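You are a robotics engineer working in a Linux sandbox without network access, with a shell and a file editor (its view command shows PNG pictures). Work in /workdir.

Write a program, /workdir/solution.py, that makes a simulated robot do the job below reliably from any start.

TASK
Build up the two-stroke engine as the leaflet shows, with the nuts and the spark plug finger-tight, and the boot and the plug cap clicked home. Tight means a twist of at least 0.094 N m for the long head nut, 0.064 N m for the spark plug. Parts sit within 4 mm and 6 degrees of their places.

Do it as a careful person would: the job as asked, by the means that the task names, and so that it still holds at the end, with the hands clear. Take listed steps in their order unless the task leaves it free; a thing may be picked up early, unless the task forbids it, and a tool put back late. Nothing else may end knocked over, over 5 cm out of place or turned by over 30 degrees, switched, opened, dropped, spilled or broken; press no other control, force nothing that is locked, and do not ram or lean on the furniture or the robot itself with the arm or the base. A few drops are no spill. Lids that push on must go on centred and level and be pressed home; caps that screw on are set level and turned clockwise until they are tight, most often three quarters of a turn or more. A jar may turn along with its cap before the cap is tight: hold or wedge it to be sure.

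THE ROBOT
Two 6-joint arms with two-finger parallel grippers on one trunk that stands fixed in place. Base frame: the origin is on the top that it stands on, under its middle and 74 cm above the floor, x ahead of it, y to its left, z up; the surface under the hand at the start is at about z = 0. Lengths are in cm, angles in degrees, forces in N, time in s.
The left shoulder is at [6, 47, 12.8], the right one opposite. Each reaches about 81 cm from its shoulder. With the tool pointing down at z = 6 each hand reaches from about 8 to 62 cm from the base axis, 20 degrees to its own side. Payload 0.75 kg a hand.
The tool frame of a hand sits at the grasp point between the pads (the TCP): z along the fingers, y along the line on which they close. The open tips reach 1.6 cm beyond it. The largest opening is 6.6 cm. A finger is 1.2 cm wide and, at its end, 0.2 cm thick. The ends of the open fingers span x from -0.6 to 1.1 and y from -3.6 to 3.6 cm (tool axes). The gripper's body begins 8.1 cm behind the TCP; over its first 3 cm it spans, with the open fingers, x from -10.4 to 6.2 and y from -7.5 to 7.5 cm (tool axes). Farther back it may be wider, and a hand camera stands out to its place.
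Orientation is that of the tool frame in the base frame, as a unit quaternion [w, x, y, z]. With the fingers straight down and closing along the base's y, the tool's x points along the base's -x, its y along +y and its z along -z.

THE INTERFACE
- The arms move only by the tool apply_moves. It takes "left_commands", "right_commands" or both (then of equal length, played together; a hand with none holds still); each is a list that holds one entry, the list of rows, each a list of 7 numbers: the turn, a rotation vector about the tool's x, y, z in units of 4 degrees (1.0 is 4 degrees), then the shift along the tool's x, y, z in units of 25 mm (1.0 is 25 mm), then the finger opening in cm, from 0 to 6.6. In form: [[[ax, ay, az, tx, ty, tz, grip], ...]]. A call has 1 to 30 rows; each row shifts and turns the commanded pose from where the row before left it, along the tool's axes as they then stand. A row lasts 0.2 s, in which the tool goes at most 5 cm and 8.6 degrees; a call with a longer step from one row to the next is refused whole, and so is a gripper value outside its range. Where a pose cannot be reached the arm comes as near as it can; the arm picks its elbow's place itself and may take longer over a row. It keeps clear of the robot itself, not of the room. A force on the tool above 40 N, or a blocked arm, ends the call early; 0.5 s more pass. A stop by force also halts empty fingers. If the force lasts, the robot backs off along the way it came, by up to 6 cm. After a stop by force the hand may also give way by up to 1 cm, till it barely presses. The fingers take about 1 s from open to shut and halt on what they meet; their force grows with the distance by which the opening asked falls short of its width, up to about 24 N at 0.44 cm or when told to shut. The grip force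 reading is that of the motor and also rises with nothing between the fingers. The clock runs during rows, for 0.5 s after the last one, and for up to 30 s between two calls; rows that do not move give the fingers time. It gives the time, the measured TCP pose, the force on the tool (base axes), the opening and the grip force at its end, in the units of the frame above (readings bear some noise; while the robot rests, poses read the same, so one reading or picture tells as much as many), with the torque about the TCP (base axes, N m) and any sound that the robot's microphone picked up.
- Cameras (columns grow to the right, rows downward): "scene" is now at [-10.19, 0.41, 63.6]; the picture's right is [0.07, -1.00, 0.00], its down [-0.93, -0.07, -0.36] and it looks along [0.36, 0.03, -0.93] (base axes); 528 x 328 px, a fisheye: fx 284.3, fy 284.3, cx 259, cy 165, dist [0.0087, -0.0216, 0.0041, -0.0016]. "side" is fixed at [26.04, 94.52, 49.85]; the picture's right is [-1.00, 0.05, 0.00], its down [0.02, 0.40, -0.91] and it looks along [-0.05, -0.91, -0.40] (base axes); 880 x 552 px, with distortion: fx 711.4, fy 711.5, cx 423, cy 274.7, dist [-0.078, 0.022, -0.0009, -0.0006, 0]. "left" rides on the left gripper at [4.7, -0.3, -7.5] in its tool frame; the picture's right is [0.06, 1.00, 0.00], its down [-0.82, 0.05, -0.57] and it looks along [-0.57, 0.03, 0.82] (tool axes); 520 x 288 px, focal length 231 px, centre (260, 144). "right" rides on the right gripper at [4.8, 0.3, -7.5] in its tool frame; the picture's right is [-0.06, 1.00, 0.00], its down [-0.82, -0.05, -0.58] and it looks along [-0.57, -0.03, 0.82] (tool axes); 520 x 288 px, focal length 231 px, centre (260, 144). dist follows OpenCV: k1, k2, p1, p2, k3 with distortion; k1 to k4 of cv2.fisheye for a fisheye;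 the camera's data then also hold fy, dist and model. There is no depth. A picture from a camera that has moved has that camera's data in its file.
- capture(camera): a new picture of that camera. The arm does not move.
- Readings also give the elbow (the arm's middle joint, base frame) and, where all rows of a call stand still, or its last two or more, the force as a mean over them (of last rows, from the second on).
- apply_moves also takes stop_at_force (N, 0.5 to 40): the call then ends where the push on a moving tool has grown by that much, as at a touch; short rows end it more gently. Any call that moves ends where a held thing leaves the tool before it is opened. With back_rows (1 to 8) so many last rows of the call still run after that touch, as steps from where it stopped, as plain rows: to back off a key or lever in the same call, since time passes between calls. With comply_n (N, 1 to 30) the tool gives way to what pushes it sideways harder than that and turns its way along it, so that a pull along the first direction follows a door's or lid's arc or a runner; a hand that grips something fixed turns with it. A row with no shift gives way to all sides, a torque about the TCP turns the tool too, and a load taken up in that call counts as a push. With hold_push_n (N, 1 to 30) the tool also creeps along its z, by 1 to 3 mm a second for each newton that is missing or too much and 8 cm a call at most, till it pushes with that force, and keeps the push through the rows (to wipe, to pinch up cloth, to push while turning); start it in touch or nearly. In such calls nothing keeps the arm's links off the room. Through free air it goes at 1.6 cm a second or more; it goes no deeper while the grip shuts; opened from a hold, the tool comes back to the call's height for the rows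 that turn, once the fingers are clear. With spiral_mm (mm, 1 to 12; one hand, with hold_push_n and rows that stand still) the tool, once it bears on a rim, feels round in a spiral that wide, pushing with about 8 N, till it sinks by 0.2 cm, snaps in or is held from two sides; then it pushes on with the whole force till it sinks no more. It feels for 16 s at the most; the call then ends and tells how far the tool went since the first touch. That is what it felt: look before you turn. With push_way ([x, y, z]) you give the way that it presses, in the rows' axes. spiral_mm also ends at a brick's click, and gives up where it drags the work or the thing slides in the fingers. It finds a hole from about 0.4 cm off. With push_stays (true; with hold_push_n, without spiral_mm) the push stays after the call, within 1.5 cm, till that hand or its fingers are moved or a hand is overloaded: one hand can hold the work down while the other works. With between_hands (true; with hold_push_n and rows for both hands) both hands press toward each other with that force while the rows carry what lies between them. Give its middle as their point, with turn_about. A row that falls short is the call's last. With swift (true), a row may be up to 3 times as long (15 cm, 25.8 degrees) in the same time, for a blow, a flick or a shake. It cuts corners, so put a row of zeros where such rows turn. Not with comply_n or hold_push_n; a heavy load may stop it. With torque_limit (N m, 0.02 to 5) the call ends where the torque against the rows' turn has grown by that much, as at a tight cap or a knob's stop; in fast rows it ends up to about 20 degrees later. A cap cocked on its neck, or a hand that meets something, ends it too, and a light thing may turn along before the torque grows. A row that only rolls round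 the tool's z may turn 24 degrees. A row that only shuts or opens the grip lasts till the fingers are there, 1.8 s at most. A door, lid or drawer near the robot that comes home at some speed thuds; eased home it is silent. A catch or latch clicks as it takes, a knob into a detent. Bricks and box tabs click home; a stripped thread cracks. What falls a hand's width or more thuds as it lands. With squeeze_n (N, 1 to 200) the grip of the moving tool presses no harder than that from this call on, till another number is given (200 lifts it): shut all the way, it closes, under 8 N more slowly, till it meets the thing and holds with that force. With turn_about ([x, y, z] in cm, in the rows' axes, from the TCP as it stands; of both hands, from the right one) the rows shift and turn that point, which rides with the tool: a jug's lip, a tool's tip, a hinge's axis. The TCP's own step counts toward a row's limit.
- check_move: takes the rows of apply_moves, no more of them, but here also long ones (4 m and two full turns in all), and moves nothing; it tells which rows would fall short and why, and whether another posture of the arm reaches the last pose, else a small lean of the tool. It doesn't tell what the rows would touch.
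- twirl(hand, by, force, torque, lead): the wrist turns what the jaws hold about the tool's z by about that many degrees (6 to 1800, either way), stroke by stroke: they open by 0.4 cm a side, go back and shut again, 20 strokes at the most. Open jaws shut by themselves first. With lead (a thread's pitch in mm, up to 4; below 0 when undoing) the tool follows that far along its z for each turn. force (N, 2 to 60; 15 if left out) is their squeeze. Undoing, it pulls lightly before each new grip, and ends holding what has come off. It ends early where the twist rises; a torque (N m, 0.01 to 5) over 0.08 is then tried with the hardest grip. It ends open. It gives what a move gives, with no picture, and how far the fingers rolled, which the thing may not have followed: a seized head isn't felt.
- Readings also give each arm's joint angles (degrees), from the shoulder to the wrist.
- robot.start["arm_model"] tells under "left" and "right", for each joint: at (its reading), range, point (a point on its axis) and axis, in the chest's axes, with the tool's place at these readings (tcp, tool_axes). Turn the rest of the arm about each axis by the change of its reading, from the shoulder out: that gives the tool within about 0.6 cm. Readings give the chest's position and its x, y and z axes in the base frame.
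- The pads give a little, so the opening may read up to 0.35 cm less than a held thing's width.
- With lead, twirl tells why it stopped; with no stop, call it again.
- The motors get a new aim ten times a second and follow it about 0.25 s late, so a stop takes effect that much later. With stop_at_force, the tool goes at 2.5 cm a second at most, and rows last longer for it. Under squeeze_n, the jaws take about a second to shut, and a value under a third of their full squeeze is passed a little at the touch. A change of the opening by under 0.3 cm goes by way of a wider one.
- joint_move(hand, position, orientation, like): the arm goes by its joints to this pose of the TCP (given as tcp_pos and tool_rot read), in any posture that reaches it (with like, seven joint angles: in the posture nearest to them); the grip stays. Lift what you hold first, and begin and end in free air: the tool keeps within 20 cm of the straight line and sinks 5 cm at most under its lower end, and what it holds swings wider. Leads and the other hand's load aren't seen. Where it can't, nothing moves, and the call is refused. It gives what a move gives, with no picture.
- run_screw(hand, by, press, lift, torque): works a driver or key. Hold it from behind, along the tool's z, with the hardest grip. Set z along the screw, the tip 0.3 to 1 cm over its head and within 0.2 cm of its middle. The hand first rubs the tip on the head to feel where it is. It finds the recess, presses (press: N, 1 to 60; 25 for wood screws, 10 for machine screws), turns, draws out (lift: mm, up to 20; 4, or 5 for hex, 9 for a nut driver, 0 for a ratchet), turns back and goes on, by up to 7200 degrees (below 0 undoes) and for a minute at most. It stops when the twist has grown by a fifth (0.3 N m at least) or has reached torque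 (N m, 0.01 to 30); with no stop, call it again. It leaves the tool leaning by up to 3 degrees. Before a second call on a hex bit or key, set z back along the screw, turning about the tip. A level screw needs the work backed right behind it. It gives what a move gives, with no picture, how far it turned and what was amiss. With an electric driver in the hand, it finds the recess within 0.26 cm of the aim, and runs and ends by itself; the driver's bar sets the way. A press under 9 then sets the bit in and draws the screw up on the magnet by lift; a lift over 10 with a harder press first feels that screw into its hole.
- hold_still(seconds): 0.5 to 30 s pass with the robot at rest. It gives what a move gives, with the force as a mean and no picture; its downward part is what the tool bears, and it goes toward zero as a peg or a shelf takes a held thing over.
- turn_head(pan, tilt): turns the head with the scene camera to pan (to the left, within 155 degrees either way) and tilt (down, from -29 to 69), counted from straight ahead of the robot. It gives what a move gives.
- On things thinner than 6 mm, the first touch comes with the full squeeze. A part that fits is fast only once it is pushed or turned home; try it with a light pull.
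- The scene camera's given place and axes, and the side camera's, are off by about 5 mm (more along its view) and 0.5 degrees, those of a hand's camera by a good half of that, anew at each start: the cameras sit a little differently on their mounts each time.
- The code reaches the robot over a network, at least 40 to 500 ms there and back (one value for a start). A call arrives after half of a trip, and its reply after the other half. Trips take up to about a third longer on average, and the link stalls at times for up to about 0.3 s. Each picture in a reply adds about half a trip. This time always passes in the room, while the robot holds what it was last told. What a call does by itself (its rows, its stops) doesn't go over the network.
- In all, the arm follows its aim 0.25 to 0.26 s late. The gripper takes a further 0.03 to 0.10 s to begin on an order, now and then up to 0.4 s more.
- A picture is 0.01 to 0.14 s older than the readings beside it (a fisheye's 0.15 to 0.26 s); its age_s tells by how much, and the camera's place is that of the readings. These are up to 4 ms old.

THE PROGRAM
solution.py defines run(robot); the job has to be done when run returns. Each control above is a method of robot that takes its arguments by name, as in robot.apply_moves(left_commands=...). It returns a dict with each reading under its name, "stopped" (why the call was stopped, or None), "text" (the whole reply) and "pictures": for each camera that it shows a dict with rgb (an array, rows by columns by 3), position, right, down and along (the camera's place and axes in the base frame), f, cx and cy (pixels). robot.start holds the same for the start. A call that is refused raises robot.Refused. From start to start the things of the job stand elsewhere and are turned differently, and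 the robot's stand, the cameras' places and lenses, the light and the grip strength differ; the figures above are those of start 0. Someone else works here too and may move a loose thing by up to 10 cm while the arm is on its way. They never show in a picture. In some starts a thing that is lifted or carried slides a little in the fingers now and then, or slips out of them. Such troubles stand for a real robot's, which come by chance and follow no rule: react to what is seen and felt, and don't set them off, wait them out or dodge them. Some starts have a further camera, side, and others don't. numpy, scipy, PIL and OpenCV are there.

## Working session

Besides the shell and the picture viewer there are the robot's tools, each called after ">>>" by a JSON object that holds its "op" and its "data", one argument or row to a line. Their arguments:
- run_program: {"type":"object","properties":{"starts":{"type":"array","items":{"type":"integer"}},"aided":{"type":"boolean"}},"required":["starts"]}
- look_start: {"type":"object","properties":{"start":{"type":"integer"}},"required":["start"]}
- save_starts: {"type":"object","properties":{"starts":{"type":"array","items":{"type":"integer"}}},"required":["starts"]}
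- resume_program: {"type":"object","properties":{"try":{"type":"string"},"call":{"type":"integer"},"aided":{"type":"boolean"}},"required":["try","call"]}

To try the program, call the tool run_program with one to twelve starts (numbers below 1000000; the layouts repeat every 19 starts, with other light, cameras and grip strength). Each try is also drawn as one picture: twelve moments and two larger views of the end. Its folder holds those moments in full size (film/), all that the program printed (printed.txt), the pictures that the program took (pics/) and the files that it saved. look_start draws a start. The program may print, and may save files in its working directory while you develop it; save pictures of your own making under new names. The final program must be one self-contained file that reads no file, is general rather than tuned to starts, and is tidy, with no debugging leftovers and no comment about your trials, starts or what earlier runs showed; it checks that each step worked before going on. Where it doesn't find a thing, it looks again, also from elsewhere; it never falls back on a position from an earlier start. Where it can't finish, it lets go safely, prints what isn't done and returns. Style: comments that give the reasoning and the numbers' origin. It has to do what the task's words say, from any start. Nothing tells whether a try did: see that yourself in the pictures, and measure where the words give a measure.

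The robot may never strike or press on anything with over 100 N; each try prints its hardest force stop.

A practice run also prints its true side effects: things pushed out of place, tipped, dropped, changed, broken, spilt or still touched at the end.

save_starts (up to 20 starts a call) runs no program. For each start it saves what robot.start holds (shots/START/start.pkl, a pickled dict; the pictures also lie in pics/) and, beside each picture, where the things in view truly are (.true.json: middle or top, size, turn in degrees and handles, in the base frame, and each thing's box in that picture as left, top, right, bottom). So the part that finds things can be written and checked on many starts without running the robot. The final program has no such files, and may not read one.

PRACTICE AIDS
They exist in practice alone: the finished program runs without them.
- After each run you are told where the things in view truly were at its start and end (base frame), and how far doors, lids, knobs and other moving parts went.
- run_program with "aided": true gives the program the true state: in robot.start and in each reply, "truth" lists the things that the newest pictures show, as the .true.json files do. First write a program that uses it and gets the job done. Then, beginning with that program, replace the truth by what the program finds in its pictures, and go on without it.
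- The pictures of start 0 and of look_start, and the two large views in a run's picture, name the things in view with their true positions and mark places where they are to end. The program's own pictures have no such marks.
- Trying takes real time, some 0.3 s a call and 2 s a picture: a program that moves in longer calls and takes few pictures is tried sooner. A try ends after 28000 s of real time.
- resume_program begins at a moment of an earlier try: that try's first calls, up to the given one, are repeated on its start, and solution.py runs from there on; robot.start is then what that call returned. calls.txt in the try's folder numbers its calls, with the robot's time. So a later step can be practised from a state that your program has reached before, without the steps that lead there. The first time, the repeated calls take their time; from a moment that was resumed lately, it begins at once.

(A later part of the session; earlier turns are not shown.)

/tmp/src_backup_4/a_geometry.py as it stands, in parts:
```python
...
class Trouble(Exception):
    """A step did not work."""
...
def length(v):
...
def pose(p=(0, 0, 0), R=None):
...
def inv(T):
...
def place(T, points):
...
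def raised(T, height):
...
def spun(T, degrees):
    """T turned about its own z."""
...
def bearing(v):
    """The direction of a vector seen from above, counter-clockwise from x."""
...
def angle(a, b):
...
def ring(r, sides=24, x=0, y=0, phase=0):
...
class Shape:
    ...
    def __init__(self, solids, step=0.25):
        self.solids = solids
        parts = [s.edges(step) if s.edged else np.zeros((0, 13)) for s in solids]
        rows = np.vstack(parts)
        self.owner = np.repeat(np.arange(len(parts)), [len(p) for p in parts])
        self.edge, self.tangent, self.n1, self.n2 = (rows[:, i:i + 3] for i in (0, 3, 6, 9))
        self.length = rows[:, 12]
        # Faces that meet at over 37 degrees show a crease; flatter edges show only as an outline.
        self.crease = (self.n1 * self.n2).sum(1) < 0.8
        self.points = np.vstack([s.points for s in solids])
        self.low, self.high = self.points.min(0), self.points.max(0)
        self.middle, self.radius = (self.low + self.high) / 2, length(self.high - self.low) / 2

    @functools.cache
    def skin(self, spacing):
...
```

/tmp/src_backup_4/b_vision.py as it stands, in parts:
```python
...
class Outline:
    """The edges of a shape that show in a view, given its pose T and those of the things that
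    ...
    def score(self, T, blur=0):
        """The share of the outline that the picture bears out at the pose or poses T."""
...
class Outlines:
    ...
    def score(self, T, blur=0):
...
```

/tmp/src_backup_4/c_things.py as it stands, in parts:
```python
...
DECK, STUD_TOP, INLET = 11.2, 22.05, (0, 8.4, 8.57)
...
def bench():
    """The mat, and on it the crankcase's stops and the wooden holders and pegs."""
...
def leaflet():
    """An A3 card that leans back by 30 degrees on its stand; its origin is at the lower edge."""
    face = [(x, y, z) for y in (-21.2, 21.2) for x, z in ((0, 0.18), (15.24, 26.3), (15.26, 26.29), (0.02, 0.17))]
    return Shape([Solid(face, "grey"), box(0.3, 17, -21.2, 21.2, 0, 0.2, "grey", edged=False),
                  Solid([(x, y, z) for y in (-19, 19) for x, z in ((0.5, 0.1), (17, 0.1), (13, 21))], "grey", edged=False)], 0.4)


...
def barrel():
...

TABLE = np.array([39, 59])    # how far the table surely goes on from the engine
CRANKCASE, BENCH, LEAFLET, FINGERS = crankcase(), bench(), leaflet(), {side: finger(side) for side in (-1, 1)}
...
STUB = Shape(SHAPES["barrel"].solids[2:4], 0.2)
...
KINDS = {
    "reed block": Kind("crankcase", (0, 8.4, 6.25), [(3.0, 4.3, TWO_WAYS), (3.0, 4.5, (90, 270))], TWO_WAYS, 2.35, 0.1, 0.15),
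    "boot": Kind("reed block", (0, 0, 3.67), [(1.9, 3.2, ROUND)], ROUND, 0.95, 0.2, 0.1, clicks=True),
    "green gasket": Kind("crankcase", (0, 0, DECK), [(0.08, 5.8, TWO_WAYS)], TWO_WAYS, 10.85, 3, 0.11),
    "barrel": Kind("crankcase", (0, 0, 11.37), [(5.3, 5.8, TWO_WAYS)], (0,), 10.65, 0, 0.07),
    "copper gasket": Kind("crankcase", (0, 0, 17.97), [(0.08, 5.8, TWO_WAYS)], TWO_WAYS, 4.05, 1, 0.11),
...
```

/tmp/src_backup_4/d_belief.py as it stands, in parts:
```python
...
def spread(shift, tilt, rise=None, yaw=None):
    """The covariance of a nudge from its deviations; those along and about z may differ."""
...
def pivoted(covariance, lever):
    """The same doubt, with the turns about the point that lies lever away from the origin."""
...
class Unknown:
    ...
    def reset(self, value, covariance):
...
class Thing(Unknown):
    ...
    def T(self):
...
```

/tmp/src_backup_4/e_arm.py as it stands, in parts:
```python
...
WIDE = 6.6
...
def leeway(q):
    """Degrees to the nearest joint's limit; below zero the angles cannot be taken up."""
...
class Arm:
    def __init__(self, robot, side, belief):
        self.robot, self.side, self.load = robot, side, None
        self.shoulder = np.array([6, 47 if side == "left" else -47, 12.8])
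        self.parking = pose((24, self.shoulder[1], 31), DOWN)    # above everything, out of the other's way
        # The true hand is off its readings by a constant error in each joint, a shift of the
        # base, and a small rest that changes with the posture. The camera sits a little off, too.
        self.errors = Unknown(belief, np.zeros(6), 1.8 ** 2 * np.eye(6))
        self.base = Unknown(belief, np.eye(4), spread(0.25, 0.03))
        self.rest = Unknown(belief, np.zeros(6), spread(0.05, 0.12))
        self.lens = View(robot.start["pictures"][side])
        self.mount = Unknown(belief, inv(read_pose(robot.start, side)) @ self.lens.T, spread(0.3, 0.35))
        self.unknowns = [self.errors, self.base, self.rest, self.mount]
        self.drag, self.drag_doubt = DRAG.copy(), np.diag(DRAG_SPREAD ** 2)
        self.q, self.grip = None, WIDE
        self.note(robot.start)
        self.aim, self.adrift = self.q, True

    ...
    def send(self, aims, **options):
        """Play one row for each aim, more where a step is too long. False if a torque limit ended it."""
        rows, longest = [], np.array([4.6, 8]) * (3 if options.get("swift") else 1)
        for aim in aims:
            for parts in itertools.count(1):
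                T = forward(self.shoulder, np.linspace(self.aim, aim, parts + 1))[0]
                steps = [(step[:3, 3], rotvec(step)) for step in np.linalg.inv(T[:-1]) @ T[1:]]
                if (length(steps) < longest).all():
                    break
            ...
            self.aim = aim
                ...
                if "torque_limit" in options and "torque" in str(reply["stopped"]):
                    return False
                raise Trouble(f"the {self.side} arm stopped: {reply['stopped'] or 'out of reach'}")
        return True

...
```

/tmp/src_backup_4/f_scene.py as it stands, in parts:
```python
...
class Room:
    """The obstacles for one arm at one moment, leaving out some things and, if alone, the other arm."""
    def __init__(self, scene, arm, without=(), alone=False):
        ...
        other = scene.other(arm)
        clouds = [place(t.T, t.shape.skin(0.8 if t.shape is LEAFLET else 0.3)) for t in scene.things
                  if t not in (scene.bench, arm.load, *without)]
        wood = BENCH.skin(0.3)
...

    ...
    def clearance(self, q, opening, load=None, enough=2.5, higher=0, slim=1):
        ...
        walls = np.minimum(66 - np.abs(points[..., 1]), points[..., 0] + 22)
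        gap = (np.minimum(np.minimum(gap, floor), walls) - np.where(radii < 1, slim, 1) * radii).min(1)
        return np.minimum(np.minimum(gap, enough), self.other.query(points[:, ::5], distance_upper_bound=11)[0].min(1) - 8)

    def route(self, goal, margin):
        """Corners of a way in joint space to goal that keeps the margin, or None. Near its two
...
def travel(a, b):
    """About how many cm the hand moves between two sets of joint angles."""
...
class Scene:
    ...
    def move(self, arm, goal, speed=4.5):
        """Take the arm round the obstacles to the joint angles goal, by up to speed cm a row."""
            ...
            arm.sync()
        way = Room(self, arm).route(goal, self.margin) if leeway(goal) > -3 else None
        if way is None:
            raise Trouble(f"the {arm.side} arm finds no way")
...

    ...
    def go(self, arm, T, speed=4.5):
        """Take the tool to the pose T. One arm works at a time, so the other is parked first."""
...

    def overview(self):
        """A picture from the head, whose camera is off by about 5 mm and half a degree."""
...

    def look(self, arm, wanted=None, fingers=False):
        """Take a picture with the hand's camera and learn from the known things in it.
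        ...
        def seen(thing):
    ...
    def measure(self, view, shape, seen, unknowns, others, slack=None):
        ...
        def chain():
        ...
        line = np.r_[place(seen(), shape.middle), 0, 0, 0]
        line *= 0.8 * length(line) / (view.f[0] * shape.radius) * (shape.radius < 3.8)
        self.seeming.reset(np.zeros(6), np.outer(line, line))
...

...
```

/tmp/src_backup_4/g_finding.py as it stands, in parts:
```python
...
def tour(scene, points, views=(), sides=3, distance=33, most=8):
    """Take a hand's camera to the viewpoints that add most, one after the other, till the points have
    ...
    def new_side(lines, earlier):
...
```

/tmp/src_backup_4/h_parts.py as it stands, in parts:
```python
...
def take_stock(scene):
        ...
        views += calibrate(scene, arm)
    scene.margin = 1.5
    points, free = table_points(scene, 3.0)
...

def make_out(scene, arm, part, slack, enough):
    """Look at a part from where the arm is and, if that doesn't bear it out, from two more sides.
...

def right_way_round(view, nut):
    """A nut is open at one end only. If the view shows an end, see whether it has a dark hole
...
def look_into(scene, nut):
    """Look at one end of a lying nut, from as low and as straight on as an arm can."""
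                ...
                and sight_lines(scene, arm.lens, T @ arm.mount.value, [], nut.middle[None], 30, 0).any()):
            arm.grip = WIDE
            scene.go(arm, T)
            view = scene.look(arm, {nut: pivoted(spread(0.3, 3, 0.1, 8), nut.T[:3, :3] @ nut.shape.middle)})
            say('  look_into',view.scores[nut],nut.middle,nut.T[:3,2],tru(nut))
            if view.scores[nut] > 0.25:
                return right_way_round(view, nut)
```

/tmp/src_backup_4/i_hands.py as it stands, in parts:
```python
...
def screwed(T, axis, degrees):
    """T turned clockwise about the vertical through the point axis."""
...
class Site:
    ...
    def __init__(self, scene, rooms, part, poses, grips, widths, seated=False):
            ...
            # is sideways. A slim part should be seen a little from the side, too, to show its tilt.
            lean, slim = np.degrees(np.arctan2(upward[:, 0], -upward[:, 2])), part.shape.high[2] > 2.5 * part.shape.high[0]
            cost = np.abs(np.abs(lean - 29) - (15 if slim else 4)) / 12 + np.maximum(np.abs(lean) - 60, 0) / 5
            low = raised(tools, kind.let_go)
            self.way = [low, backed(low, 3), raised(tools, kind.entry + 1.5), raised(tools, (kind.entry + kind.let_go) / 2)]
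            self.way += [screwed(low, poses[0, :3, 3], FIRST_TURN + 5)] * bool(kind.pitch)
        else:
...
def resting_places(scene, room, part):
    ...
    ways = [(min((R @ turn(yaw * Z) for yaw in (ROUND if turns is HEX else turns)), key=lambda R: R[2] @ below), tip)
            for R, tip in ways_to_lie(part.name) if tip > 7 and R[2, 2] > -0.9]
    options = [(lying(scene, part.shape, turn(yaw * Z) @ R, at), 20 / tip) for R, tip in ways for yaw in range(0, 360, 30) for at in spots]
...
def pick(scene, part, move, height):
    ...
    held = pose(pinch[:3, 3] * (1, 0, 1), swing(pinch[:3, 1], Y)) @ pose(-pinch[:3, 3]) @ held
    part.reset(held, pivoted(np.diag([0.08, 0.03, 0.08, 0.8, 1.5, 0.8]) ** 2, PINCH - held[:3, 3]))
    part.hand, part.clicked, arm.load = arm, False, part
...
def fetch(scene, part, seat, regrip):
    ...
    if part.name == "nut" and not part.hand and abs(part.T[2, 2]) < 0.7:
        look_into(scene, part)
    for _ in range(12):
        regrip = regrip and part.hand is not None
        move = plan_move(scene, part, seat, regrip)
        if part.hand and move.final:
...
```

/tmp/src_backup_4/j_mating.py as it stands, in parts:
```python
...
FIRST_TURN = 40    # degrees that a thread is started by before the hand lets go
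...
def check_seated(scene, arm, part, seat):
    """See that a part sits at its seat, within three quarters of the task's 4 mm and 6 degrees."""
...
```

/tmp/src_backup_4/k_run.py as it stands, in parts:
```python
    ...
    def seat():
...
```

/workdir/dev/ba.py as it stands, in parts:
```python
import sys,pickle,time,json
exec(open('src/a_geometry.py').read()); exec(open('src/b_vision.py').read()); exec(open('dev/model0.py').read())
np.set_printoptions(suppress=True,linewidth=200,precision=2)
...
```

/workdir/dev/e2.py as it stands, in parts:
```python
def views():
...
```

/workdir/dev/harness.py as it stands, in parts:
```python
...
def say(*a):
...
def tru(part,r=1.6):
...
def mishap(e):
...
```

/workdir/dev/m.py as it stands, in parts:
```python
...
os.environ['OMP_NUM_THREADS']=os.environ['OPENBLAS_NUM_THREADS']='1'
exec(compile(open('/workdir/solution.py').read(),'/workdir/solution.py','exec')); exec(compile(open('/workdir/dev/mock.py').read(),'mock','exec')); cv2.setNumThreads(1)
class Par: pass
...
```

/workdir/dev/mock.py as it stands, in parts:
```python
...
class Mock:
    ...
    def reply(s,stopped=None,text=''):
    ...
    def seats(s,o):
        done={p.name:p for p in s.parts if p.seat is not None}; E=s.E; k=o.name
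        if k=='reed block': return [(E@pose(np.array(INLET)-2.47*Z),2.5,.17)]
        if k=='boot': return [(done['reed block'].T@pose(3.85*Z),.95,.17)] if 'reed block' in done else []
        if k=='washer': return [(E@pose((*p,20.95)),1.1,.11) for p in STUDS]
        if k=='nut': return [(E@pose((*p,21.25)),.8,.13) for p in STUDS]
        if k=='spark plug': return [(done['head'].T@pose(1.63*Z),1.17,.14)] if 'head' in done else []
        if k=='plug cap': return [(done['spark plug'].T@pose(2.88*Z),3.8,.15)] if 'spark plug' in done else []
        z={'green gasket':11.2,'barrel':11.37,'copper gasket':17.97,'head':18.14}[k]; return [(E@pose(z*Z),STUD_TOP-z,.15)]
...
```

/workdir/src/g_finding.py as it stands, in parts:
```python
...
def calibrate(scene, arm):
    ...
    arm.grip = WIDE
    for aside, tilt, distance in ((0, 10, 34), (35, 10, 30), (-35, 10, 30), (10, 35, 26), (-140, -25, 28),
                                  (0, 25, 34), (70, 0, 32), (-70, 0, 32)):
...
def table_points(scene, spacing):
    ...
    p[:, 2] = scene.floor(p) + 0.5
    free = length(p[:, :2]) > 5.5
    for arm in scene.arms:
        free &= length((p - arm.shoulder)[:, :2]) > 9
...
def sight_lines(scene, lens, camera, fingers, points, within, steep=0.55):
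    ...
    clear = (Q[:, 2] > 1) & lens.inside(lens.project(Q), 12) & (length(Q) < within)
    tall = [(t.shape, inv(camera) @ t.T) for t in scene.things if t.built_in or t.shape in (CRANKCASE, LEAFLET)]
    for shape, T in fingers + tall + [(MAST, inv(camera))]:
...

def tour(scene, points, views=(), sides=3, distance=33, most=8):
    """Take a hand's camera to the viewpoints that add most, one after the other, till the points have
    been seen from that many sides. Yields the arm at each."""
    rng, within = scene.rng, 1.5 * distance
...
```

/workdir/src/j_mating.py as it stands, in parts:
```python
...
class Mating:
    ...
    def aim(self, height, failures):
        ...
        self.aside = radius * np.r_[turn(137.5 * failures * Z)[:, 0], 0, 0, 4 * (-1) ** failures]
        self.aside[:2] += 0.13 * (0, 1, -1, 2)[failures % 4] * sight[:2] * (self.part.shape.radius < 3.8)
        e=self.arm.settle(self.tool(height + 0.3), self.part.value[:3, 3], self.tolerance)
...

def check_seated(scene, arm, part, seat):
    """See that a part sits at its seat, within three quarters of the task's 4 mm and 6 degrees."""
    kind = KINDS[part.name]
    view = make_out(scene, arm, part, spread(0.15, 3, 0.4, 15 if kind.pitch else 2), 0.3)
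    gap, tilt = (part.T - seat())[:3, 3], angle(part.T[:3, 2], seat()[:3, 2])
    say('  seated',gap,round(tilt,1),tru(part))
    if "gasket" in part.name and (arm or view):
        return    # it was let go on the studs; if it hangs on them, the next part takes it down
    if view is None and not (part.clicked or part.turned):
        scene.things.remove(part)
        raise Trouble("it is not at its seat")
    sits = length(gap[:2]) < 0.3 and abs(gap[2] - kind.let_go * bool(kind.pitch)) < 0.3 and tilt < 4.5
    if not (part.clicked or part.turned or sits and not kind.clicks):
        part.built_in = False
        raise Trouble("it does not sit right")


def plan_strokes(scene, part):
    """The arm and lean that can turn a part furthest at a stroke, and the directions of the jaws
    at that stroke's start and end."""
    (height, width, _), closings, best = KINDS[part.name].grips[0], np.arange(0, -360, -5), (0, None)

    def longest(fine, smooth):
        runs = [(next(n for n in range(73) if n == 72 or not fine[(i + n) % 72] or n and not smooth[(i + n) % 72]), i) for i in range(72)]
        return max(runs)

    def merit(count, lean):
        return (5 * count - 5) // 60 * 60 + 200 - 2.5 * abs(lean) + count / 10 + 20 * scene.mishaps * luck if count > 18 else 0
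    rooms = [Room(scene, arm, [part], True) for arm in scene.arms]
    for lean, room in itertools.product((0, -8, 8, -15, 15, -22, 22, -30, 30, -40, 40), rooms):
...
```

```bash
cd /workdir; cat > dev/ed.py <<'EOF'
def sub(f,a,b,n=1):
    p='/workdir/src/'+f; s=open(p).read(); assert s.count(a)>=1,(f,a); assert n!=1 or s.count(a)==1,(f,a,s.count(a)); open(p,'w').write(s.replace(a,b))
def between(f,a,b,new):
    p='/workdir/src/'+f; s=open(p).read(); i=s.index(a); j=s.index(b,i) if b else len(s); open(p,'w').write(s[:i]+new+s[j:])
EOF
cat > /tmp/e1.py <<'EOF'
exec(open('/workdir/dev/ed.py').read())
sub('e_arm.py',"        self.q, self.grip = None, WIDE\n","        self.q, self.grip, self.barred = None, WIDE, []    # barred: aims that the robot would not take up\n")
sub('e_arm.py','''                    return False
                raise Trouble(f"the {self.side} arm stopped''','''                    return False
                self.barred += [aims[-1]] * ("short by" in reply["text"])
                raise Trouble(f"the {self.side} arm stopped''')
sub('f_scene.py','''        gap = (np.minimum(np.minimum(gap, floor), walls) - np.where(radii < 1, slim, 1) * radii).min(1)
        return''','''        # The robot itself keeps a hand about 8 cm off its own shoulder and the column below.
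        column = points - self.arm.shoulder
        column[..., 2] = np.maximum(column[..., 2], 0)
        column = np.where(radii < 1, length(column) - 8.2, np.inf)
        gap = (np.min([gap, floor, walls, column], 0) - np.where(radii < 1, slim, 1) * radii).min(1)
        gap = np.min([gap] + [travel(q, aim) - 4 for aim in self.arm.barred], 0)
        return''')
sub('f_scene.py','''        way = Room(self, arm).route(goal, self.margin) if leeway(goal) > -3 else None
        if way is None:''','''        room = Room(self, arm)
        way = leeway(goal) > -3 and (room.route(goal, self.margin) or room.route(goal, 0.6 * self.margin))
        if not way:''')
sub('h_parts.py',"scene.margin = 1.5","scene.margin = 2.5")
sub('f_scene.py','''    def overview(self):''','''    def try_look(self, arm, T, wanted=None, fingers=False):
        """Go to T with open jaws and look. None if the arm does not get there: another place may do."""
        try:
            arm.grip = WIDE
            self.go(arm, T)
        except Trouble as trouble:
            print(f"looking round: {trouble}")
            mishap(trouble)
            return None
        return self.look(arm, wanted, fingers)

    def overview(self):''')
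sub('f_scene.py',"(shape.radius < 3.8)","(shape.radius < SMALL)")
sub('j_mating.py',"(self.part.shape.radius < 3.8)","(self.part.shape.radius < SMALL)")
sub('j_mating.py',"0.13 * (0, 1, -1, 2)[failures % 4]","0.13 * (0, 1, -1, 2, -2, 0, 3, -3)[failures % 8]")
sub('c_things.py',"TABLE = np.array([39, 59])    # how far the table surely goes on from the engine","TABLE = np.array([33, 59])    # how far the table surely goes on from the engine\nSMALL = 4.1    # the radius of a shape up to which its size in a picture tells little of its distance")
sub('c_things.py',"for y in (-19, 19) for x, z","for y in (-21, 21) for x, z")
sub('g_finding.py','''    arm.grip = WIDE
    for aside, tilt''','''    for aside, tilt''')
sub('g_finding.py','''            scene.go(arm, T)
            view = scene.look(arm, fingers=True)
            views += [view] * (view.scores[scene.crankcase] > 0.25)''','''            view = scene.try_look(arm, T, fingers=True)
            views += [view] if view and view.scores[scene.crankcase] > 0.25 else []''')
sub('g_finding.py',"    free = length(p[:, :2]) > 5.5\n","    free = (length(p[:, :2]) > 5.5) & (p[:, 0] < scene.bench.T[0, 3] + TABLE[0] - 2)\n")
sub('g_finding.py',"for t in scene.things if t.built_in or t.shape in (CRANKCASE, LEAFLET)]",'for t in scene.things\n            if t.built_in or t.name in ("crankcase", "leaflet", "barrel") and not t.hand]')
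sub('g_finding.py','''def tour(scene, points, views=(), sides=3, distance=33, most=8):
    """Take a hand's camera to the viewpoints that add most, one after the other, till the points have
    been seen from that many sides. Yields the arm at each."""''','''def tour(scene, points, views=(), sides=3, distance=33, most=8, wanted=None):
    """Take a hand's camera to the viewpoints that add most to the views, one after the other, till
    the points have been seen from that many sides. Yields the view from each."""''')
between('g_finding.py','''        arm.grip = WIDE
        scene.go(arm, T)
        yield arm''',None,'''        view = scene.try_look(arm, T, wanted)
        if view:
            yield view
            count = count + new_side(lines, seen)
            seen.append(lines)


def survey(scene, points, views, sides=3, distance=33, most=8):
    """The views, and as many more as it takes to see the points well."""
    return views + list(tour(scene, points, views, sides, distance, most))
''')
between('h_parts.py','def make_out(','def right_way_round','''def make_out(scene, arm, part, slack, enough, earlier=()):
    """Look at a part from where the arm is and, if that doesn't bear it out, from two more sides
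    than in the earlier views. Returns the view that does, or None."""
    rim = np.c_[ring(part.shape.high[0], 6), np.zeros(6)] + part.middle
    rim[:, 2] = place(part.T, part.shape.points)[:, 2].max() + 0.2
    wanted = {part: pivoted(slack, part.T[:3, :3] @ part.shape.middle)}
    for view in itertools.chain([scene.look(arm, wanted)] if arm else [], tour(scene, rim, earlier, 2 + len(earlier), 20, 2, wanted)):
        say('  make_out',part.name,round(view.scores[part],2),part.middle,tru(part))
        if view.scores[part] > enough:
            return view
    return None


def find_stub(scene, barrel):
    """But for its exhaust stub the barrel looks the same turned half round. Look at the end where the
    stub should be and, failing that, at the other one, and leave the barrel's pose as fits best."""
    scores = []
    for _ in range(2):
        scores.append(0)
        for view in tour(scene, place(barrel.T, [(x, -7, z) for x, z in ring(1, 6, 0, 2.3)]), (), 2, 22, 2, {barrel: None}):
            C = inv(view.T)
            outline = Outline(view, STUB, C @ barrel.T, view.fingers + [(t.shape, C @ t.T) for t in scene.things])
            scores[-1] = max(scores[-1], outline.score(C @ barrel.T, 0.7) * (outline.weight.sum() > 60))
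            say('  stub',scores,outline.weight.sum(),bearing(barrel.T[:,0]),tru(barrel))
            # Where the stub is, a third to a half of its outline shows; the bare end gives under a fifth.
            if scores[-1] > 0.28:
                return
        barrel.value = spun(barrel.T, 180)
    barrel.value = spun(barrel.T, 180 * (scores[1] > scores[0]))


''')
sub('h_parts.py','''            arm.grip = WIDE
            scene.go(arm, T)
            view = scene.look(arm, {nut: pivoted(spread(0.3, 3, 0.1, 8), nut.T[:3, :3] @ nut.shape.middle)})
            say('  look_into',view.scores[nut],nut.middle,nut.T[:3,2],tru(nut))
            if view.scores[nut] > 0.25:''','''            view = scene.try_look(arm, T, {nut: pivoted(spread(0.3, 3, 0.1, 8), nut.T[:3, :3] @ nut.shape.middle)})
            say('  look_into',view and view.scores[nut],nut.middle,nut.T[:3,2],tru(nut))
            if view and view.scores[nut] > 0.25:''')
sub('i_hands.py','''        look_into(scene, part)
''','''        look_into(scene, part)
    if part.name == "barrel" and not part.hand:
        find_stub(scene, part)
''')
sub('i_hands.py','''    part.reset(held, pivoted(np.diag([0.08''','''    if part.name == "reed block" and abs(part.T[2, 2]) > 0.9 and (arm.width > 4.39) != (move.width > 4.39):
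        # Standing, it hides its wedge, and only the flange's sides of 4.3 and 4.5 cm tell which way it runs.
        say('  quarter turn')
        held = spun(held, 90)
    part.reset(held, pivoted(np.diag([0.08''')
sub('a_geometry.py',"length(self.high - self.low) / 2\n","length(self.high - self.low) / 2\n        self.slim = self.high[2] > 2.5 * self.high[0]\n")
sub('i_hands.py','''            lean, slim = np.degrees(np.arctan2(upward[:, 0], -upward[:, 2])), part.shape.high[2] > 2.5 * part.shape.high[0]
            cost = np.abs(np.abs(lean - 29) - (15 if slim else 4)) / 12 + np.maximum(np.abs(lean) - 60, 0) / 5
''','''            lean = np.degrees(np.arctan2(upward[:, 0], -upward[:, 2]))
            cost = np.abs(np.abs(lean - 29) - (15 if part.shape.slim else 4)) / 12
            cost += (np.maximum(np.abs(lean) - 60, 0) + np.maximum(np.abs(lean - 29) - 50, 0)) / 5
''')
sub('i_hands.py',"            self.way += [screwed(low, poses[0, :3, 3], FIRST_TURN + 5)] * bool(kind.pitch)","            self.way += [screwed(low, poses[0, :3, 3], share * FIRST_TURN) for share in (0.4, 0.75, 1.1) if kind.pitch]")
sub('i_hands.py',"if tip > 7 and R[2, 2] > -0.9]","if (tip > 7 or part.shape.slim and abs(R[2, 2]) < 0.2) and R[2, 2] > -0.9]")
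between('j_mating.py','def check_seated','def plan_strokes','''def check_seated(scene, arm, part, seat):
    """See that a part sits at its seat, within three quarters of the task's 4 mm and 6 degrees."""
    kind = KINDS[part.name]
    slack, over = spread(0.15, 3, 0.4, 15 if kind.pitch else 2), kind.let_go * bool(kind.pitch)

    def sits():
        gap = inv(seat()) @ part.T
        askew = min(abs((bearing(gap[:, 0]) - yaw + 180) % 360 - 180) for yaw in kind.turns) * (len(kind.turns) < 3)
        say('  seated',gap[:3,3],round(angle(gap[:3,2],Z),1),round(askew,1),tru(part))
        return length(gap[:2, 3]) < 0.3 and gap[2, 3] < over + 0.3 and max(angle(gap[:3, 2], Z), askew) < 4.5
    view = make_out(scene, arm, part, slack, 0.3)
    # A gasket that hangs on the studs is taken down by the next part; a click or a thread is proof enough.
    if not ("gasket" in part.name and (arm or view) or part.clicked or part.turned):
        if view is None:
            scene.things.remove(part)
            raise Trouble("it is not at its seat")
        if part.name == "barrel":
            find_stub(scene, part)
        if not sits():
            make_out(scene, None, part, slack, 0.3, [view])    # one view can mislead
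        if kind.clicks or not sits():
            part.built_in = False
            raise Trouble("it does not sit right")
    say('  ok',sits())
    # It cannot be below its seat; if it seems so, its distance is misjudged.
    part.value = raised(part.T, max((seat() - part.T)[2, 3], 0))


''')
EOF
python /tmp/e1.py && python - <<'EOF'
s=open('/workdir/dev/mock.py').read()
s=s.replace("E@pose(np.array(INLET)-2.47*Z),2.5,.17","E@pose((0,8.4,6.25)),2.33,.17").replace("pose(3.85*Z)","pose(3.67*Z)").replace("pose(1.63*Z),1.17","pose(1.6*Z),1.17").replace("pose(2.88*Z)","pose(2.91*Z)")
open('/workdir/dev/mock.py','w').write(s)
EOF
dev/mk.sh
(python dev/m.py 1,10 1 'M.slide=.04; M.slip=.003' > /tmp/m_a.txt 2>&1 &) ; timeout 570 python dev/m.py 13 1 'M.slide=.04; M.slip=.003' 2>&1 | tail -20; cat /tmp/m_a.txt | tail -20
```

```text
2398 solution.py
      MOCK[107] green gasket SLID [-0.03  0.    0.08]
      MOCK[110] green gasket SLID [0.21 0.   0.2 ]
      MOCK[339] nut SLID [0.04 0.   0.1 ]
      MOCK[506] spark plug let go 0.00 over the floor, rocks 0 deg
      MOCK[506] TOUCH right hand table
The engine is built up.
calls 579 clock 1359.4 real 399 cpu 394 MB 290
layout 13: DONE t=1359 calls=580 pics=140 events=[(107, 'green gasket SLID [-0.03  0.    0.08]'), (110, 'green gasket SLID [0.21 0.   0.2 ]'), (339, 'nut SLID [0.04 0.   0.1 ]'), (506, 'TOUCH right hand table')] real=403
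      MOCK[73] reed block let go 0.00 over the floor, rocks 0 deg
      MOCK[166] barrel let go 0.00 over the floor, rocks 0 deg
      MOCK[214] copper gasket SLID [0.05 0.   0.05]
      MOCK[260] washer SLID [0.03 0.   0.36]
      MOCK[281] washer SLID [0.04 0.   0.26]
The engine is built up.
calls 601 clock 1382.6 real 364 cpu 358 MB 300
layout 1: DONE t=1383 calls=602 pics=147 events=[(214, 'copper gasket SLID [0.05 0.   0.05]'), (260, 'washer SLID [0.03 0.   0.36]'), (281, 'washer SLID [0.04 0.   0.26]')] real=367
```

```bash
cd /workdir; grep -h "stub\|quarter\|MISHAP\|seated\| ok" runs/m_1/log.txt runs/m_13/log.txt | cut -c1-160 | head -70; timeout 560 python dev/tp.py 0,1,2,3,4,5,6,7,8,9,10,11,12,13,14,15,16,17,18 2>&1 | grep -v "strokes" | cut -c1-200 > /tmp/tp.txt; cat /tmp/m_a.txt | tail -8
```

```text
[96 203s] seated [0.01 0. 0.01] 0.3 0.0 
[96 203s] seated [0.01 0. 0.01] 0.3 0.0 
[96 203s] seated [0.01 0. 0.01] 0.3 0.0 
[96 203s] ok True
[117 241s] seated [-0. 0.01 0. ] 0.2 0.0 
[117 241s] ok True
[142 291s] seated [ 0. -0. -0.02] 0.1 0.0 
[142 291s] ok True
[144 296s] stub [np.float64(0.24118505859698253)] 137.87337611367872 -178.04323061440638 
[146 299s] stub [np.float64(0.24334677109787387)] 155.1192151533477 -178.06330492163386 
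[148 302s] stub [np.float64(0.24334677109787387), 0] 99.69042299044615 1.943105786882707 
[150 305s] stub [np.float64(0.24334677109787387), 0] 154.41814111510243 1.9229117779649798 
[197 396s] stub [np.float64(0.09335391116311996)] 134.58512822210378 -0.11755960956724645 
[199 400s] stub [np.float64(0.26194572437885777)] 159.49496410588492 -0.1545727238832809 
[201 404s] stub [np.float64(0.26194572437885777), 0] 122.63414044714585 179.84946311167394 
[203 407s] stub [np.float64(0.26194572437885777), np.float64(0.0029976477865127304)] 134.30615610276868 179.85464654438272 
[203 407s] seated [-0.01 -0.01 0.02] 0.2 0.1 
[203 407s] seated [-0.01 -0.01 0.02] 0.2 0.1 
[203 407s] seated [-0.01 -0.01 0.02] 0.2 0.1 
[203 407s] ok True
[225 450s] seated [ 0. -0. 0.01] 0.1 0.1 
[225 450s] ok True
[247 496s] seated [ 0.01 0.01 -0.01] 0.1 0.0 
[247 496s] seated [ 0.01 0.01 -0.01] 0.1 0.0 
[247 496s] seated [ 0.01 0.01 -0.01] 0.1 0.0 
[247 496s] ok True
[268 534s] seated [-0. 0.01 -0.01] 0.0 0.0 
[268 534s] seated [-0. 0.01 -0.01] 0.0 0.0 
[268 534s] seated [-0. 0.01 -0.01] 0.0 0.0 
[268 534s] ok True
[288 572s] seated [ 0.01 0. -0.01] 0.0 0.0 
[288 572s] seated [ 0.01 0. -0.01] 0.0 0.0 
[288 572s] seated [ 0.01 0. -0.01] 0.0 0.0 
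[288 572s] ok True
[308 610s] seated [-0.01 0.01 0. ] 0.0 0.0 
[308 610s] seated [-0.01 0.01 0. ] 0.0 0.0 
[308 610s] seated [-0.01 0.01 0. ] 0.0 0.0 
[308 610s] ok True
[327 646s] seated [-0. -0. -0.] 0.0 0.0 
[327 646s] seated [-0. -0. -0.] 0.0 0.0 
[327 646s] seated [-0. -0. -0.] 0.0 0.0 
[327 646s] ok True
[350 696s] seated [0.01 0.01 0.59] 0.2 0.0 
[350 696s] ok True
[399 833s] seated [0.02 0.02 0.59] 0.1 0.0 
[399 833s] ok True
[448 972s] seated [0.02 0. 0.6 ] 0.3 0.0 
[448 972s] ok True
[505 1110s] seated [0.05 0.01 0.61] 0.3 0.0 
[505 1110s] ok True
[555 1261s] seated [-0. -0.01 0.44] 0.1 0.0 
[555 1261s] ok True
[600 1377s] seated [-0.02 -0.02 -0.01] 0.1 0.0 
[600 1377s] ok True
[77 168s] seated [-0.01 0.01 0. ] 0.2 0.0 
[77 168s] seated [-0.01 0.01 0. ] 0.2 0.0 
[77 168s] seated [-0.01 0.01 0. ] 0.2 0.0 
[77 168s] ok True
[99 207s] seated [-0. -0. -0.] 0.0 0.0 
[99 207s] ok True
[124 256s] seated [-0.01 -0. -0.02] 0.1 0.1 
[124 256s] ok True
[126 261s] stub [np.float64(0.30942925146106537)] 104.51179255874051 21.53546617164726 
[153 310s] stub [np.float64(0.08001756640780122)] 125.57302123241357 -0.5156515314211549 
[155 314s] stub [np.float64(0.3094826347503204)] 142.24335534051187 -0.45199761286450896 
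[155 314s] seated [-0.02 0.01 0.02] 0.2 0.1 
[155 314s] seated [-0.02 0.01 0.02] 0.2 0.1 
[155 314s] seated [-0.02 0.01 0.02] 0.2 0.1 
[155 314s] ok True
[177 357s] seated [ 0. -0. -0.01] 0.1 0.0 
layout 1: DONE t=1383 calls=602 pics=147 events=[(214, 'copper gasket SLID [0.05 0.   0.05]'), (260, 'washer SLID [0.03 0.   0.36]'), (281, 'washer SLID [0.04 0.   0.26]')] real=367
      MOCK[232] washer SLID [-0.08  0.    0.15]
      MOCK[235] washer SLID [-0.04  0.    0.16]
      MOCK[515] spark plug let go 0.00 over the floor, rocks 1 deg
      MOCK[533] spark plug SLID [0.03 0.   0.  ]
The engine is built up.
calls 586 clock 1384.4 real 315 cpu 666 MB 308
layout 10: DONE t=1384 calls=587 pics=140 events=[(232, 'washer SLID [-0.08  0.    0.15]'), (235, 'washer SLID [-0.04  0.    0.16]'), (533, 'spark plug SLID [0.03 0.   0.  ]')] real=316
```

```bash
cd /workdir; cat /tmp/tp.txt | cut -c1-175
```

```text
layout
   0
   45s
   head at [ 33.9 -17.1   2.3] tilt 17 right [16.311183745467748, 27.394655043925006] lean 25 final True 
layout
   1
   45s
   reed block at [27.   49.9   2.37] tilt 136 left [inf, 12.653046955784799] lean 110 final False (array([47.14, 47.98,  1.3 ]), 72)
   barrel at [44.7  17.    4.01] tilt 15 left [inf, 10.425788182046198] lean 15 final False (array([38. , 20.8,  0.9]), 0)
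layout
   2
   49s
   nut at [10.1   1.3   2.04] tilt 0 left [14.083333333333332, 23.966908038165258] lean 15 final True 
layout
   3
   27s
layout
   4
   24s
   nut at [ 26.4  -29.5    2.04] tilt 0 right [9.624730280072379] lean -35 final True 
layout
   5
   21s
layout
   6
   21s
   nut at [ 44.   -39.8    1.14] tilt 0 right [11.234464393115468] lean -40 final True 
   nut at [ 48.1  -15.     2.04] tilt 0 right [10.037596530243201] lean -35 final True 
layout
   7
   28s
layout
   8
   20s
   nut at [ 43.1  -28.5    2.04] tilt 0 right [11.093629691002462] lean -40 final True 
layout
   9
   20s
layout
   10
   33s
   spark plug at [ 12.5  -13.5    0.78] tilt 96 right [23.086891546591882, 13.67085112986986] lean -65 final False (array([ 38. , -20. ,   0.9]), 0)
layout
   11
   19s
   nut at [ 50.4  -14.1    1.14] tilt 0 right [11.326434562382618] lean -40 final True 
   nut at [ 44.   -35.3    1.14] tilt 0 right [10.181245722191967] lean -35 final True 
layout
   12
   22s
layout
   13
   51s
   nut at [20.6  -9.1   0.74] tilt 90 right [15.216666666666667, 19.487367932499637] lean 85 final True 
   nut at [ 44.5  -22.     2.04] tilt 0 right [10.228814374671884] lean -35 final True 
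   spark plug at [ 54.7  -22.8    0.85] tilt 95 right [29.43293233418939, 23.648189069007863] lean -95 final False (array([ 12.12, -22.76,   1.14]), 95)
layout
   14
   31s
   head at [ 46.1 -23.2   2.3] tilt 0 right [13.483020989653284, 14.738874104101527] lean -35 final True 
   nut at [ 27.8  -30.     2.04] tilt 0 right [11.307702573105455] lean -40 final True 
layout
   15
   22s
   nut at [ 43.1  -29.8    2.04] tilt 0 right [9.89866462728695] lean -35 final True 
layout
   16
   30s
   reed block at [42.4   3.8   2.12] tilt 72 left [11.822688718088557] lean 70 final True 
layout
   17
   24s
```

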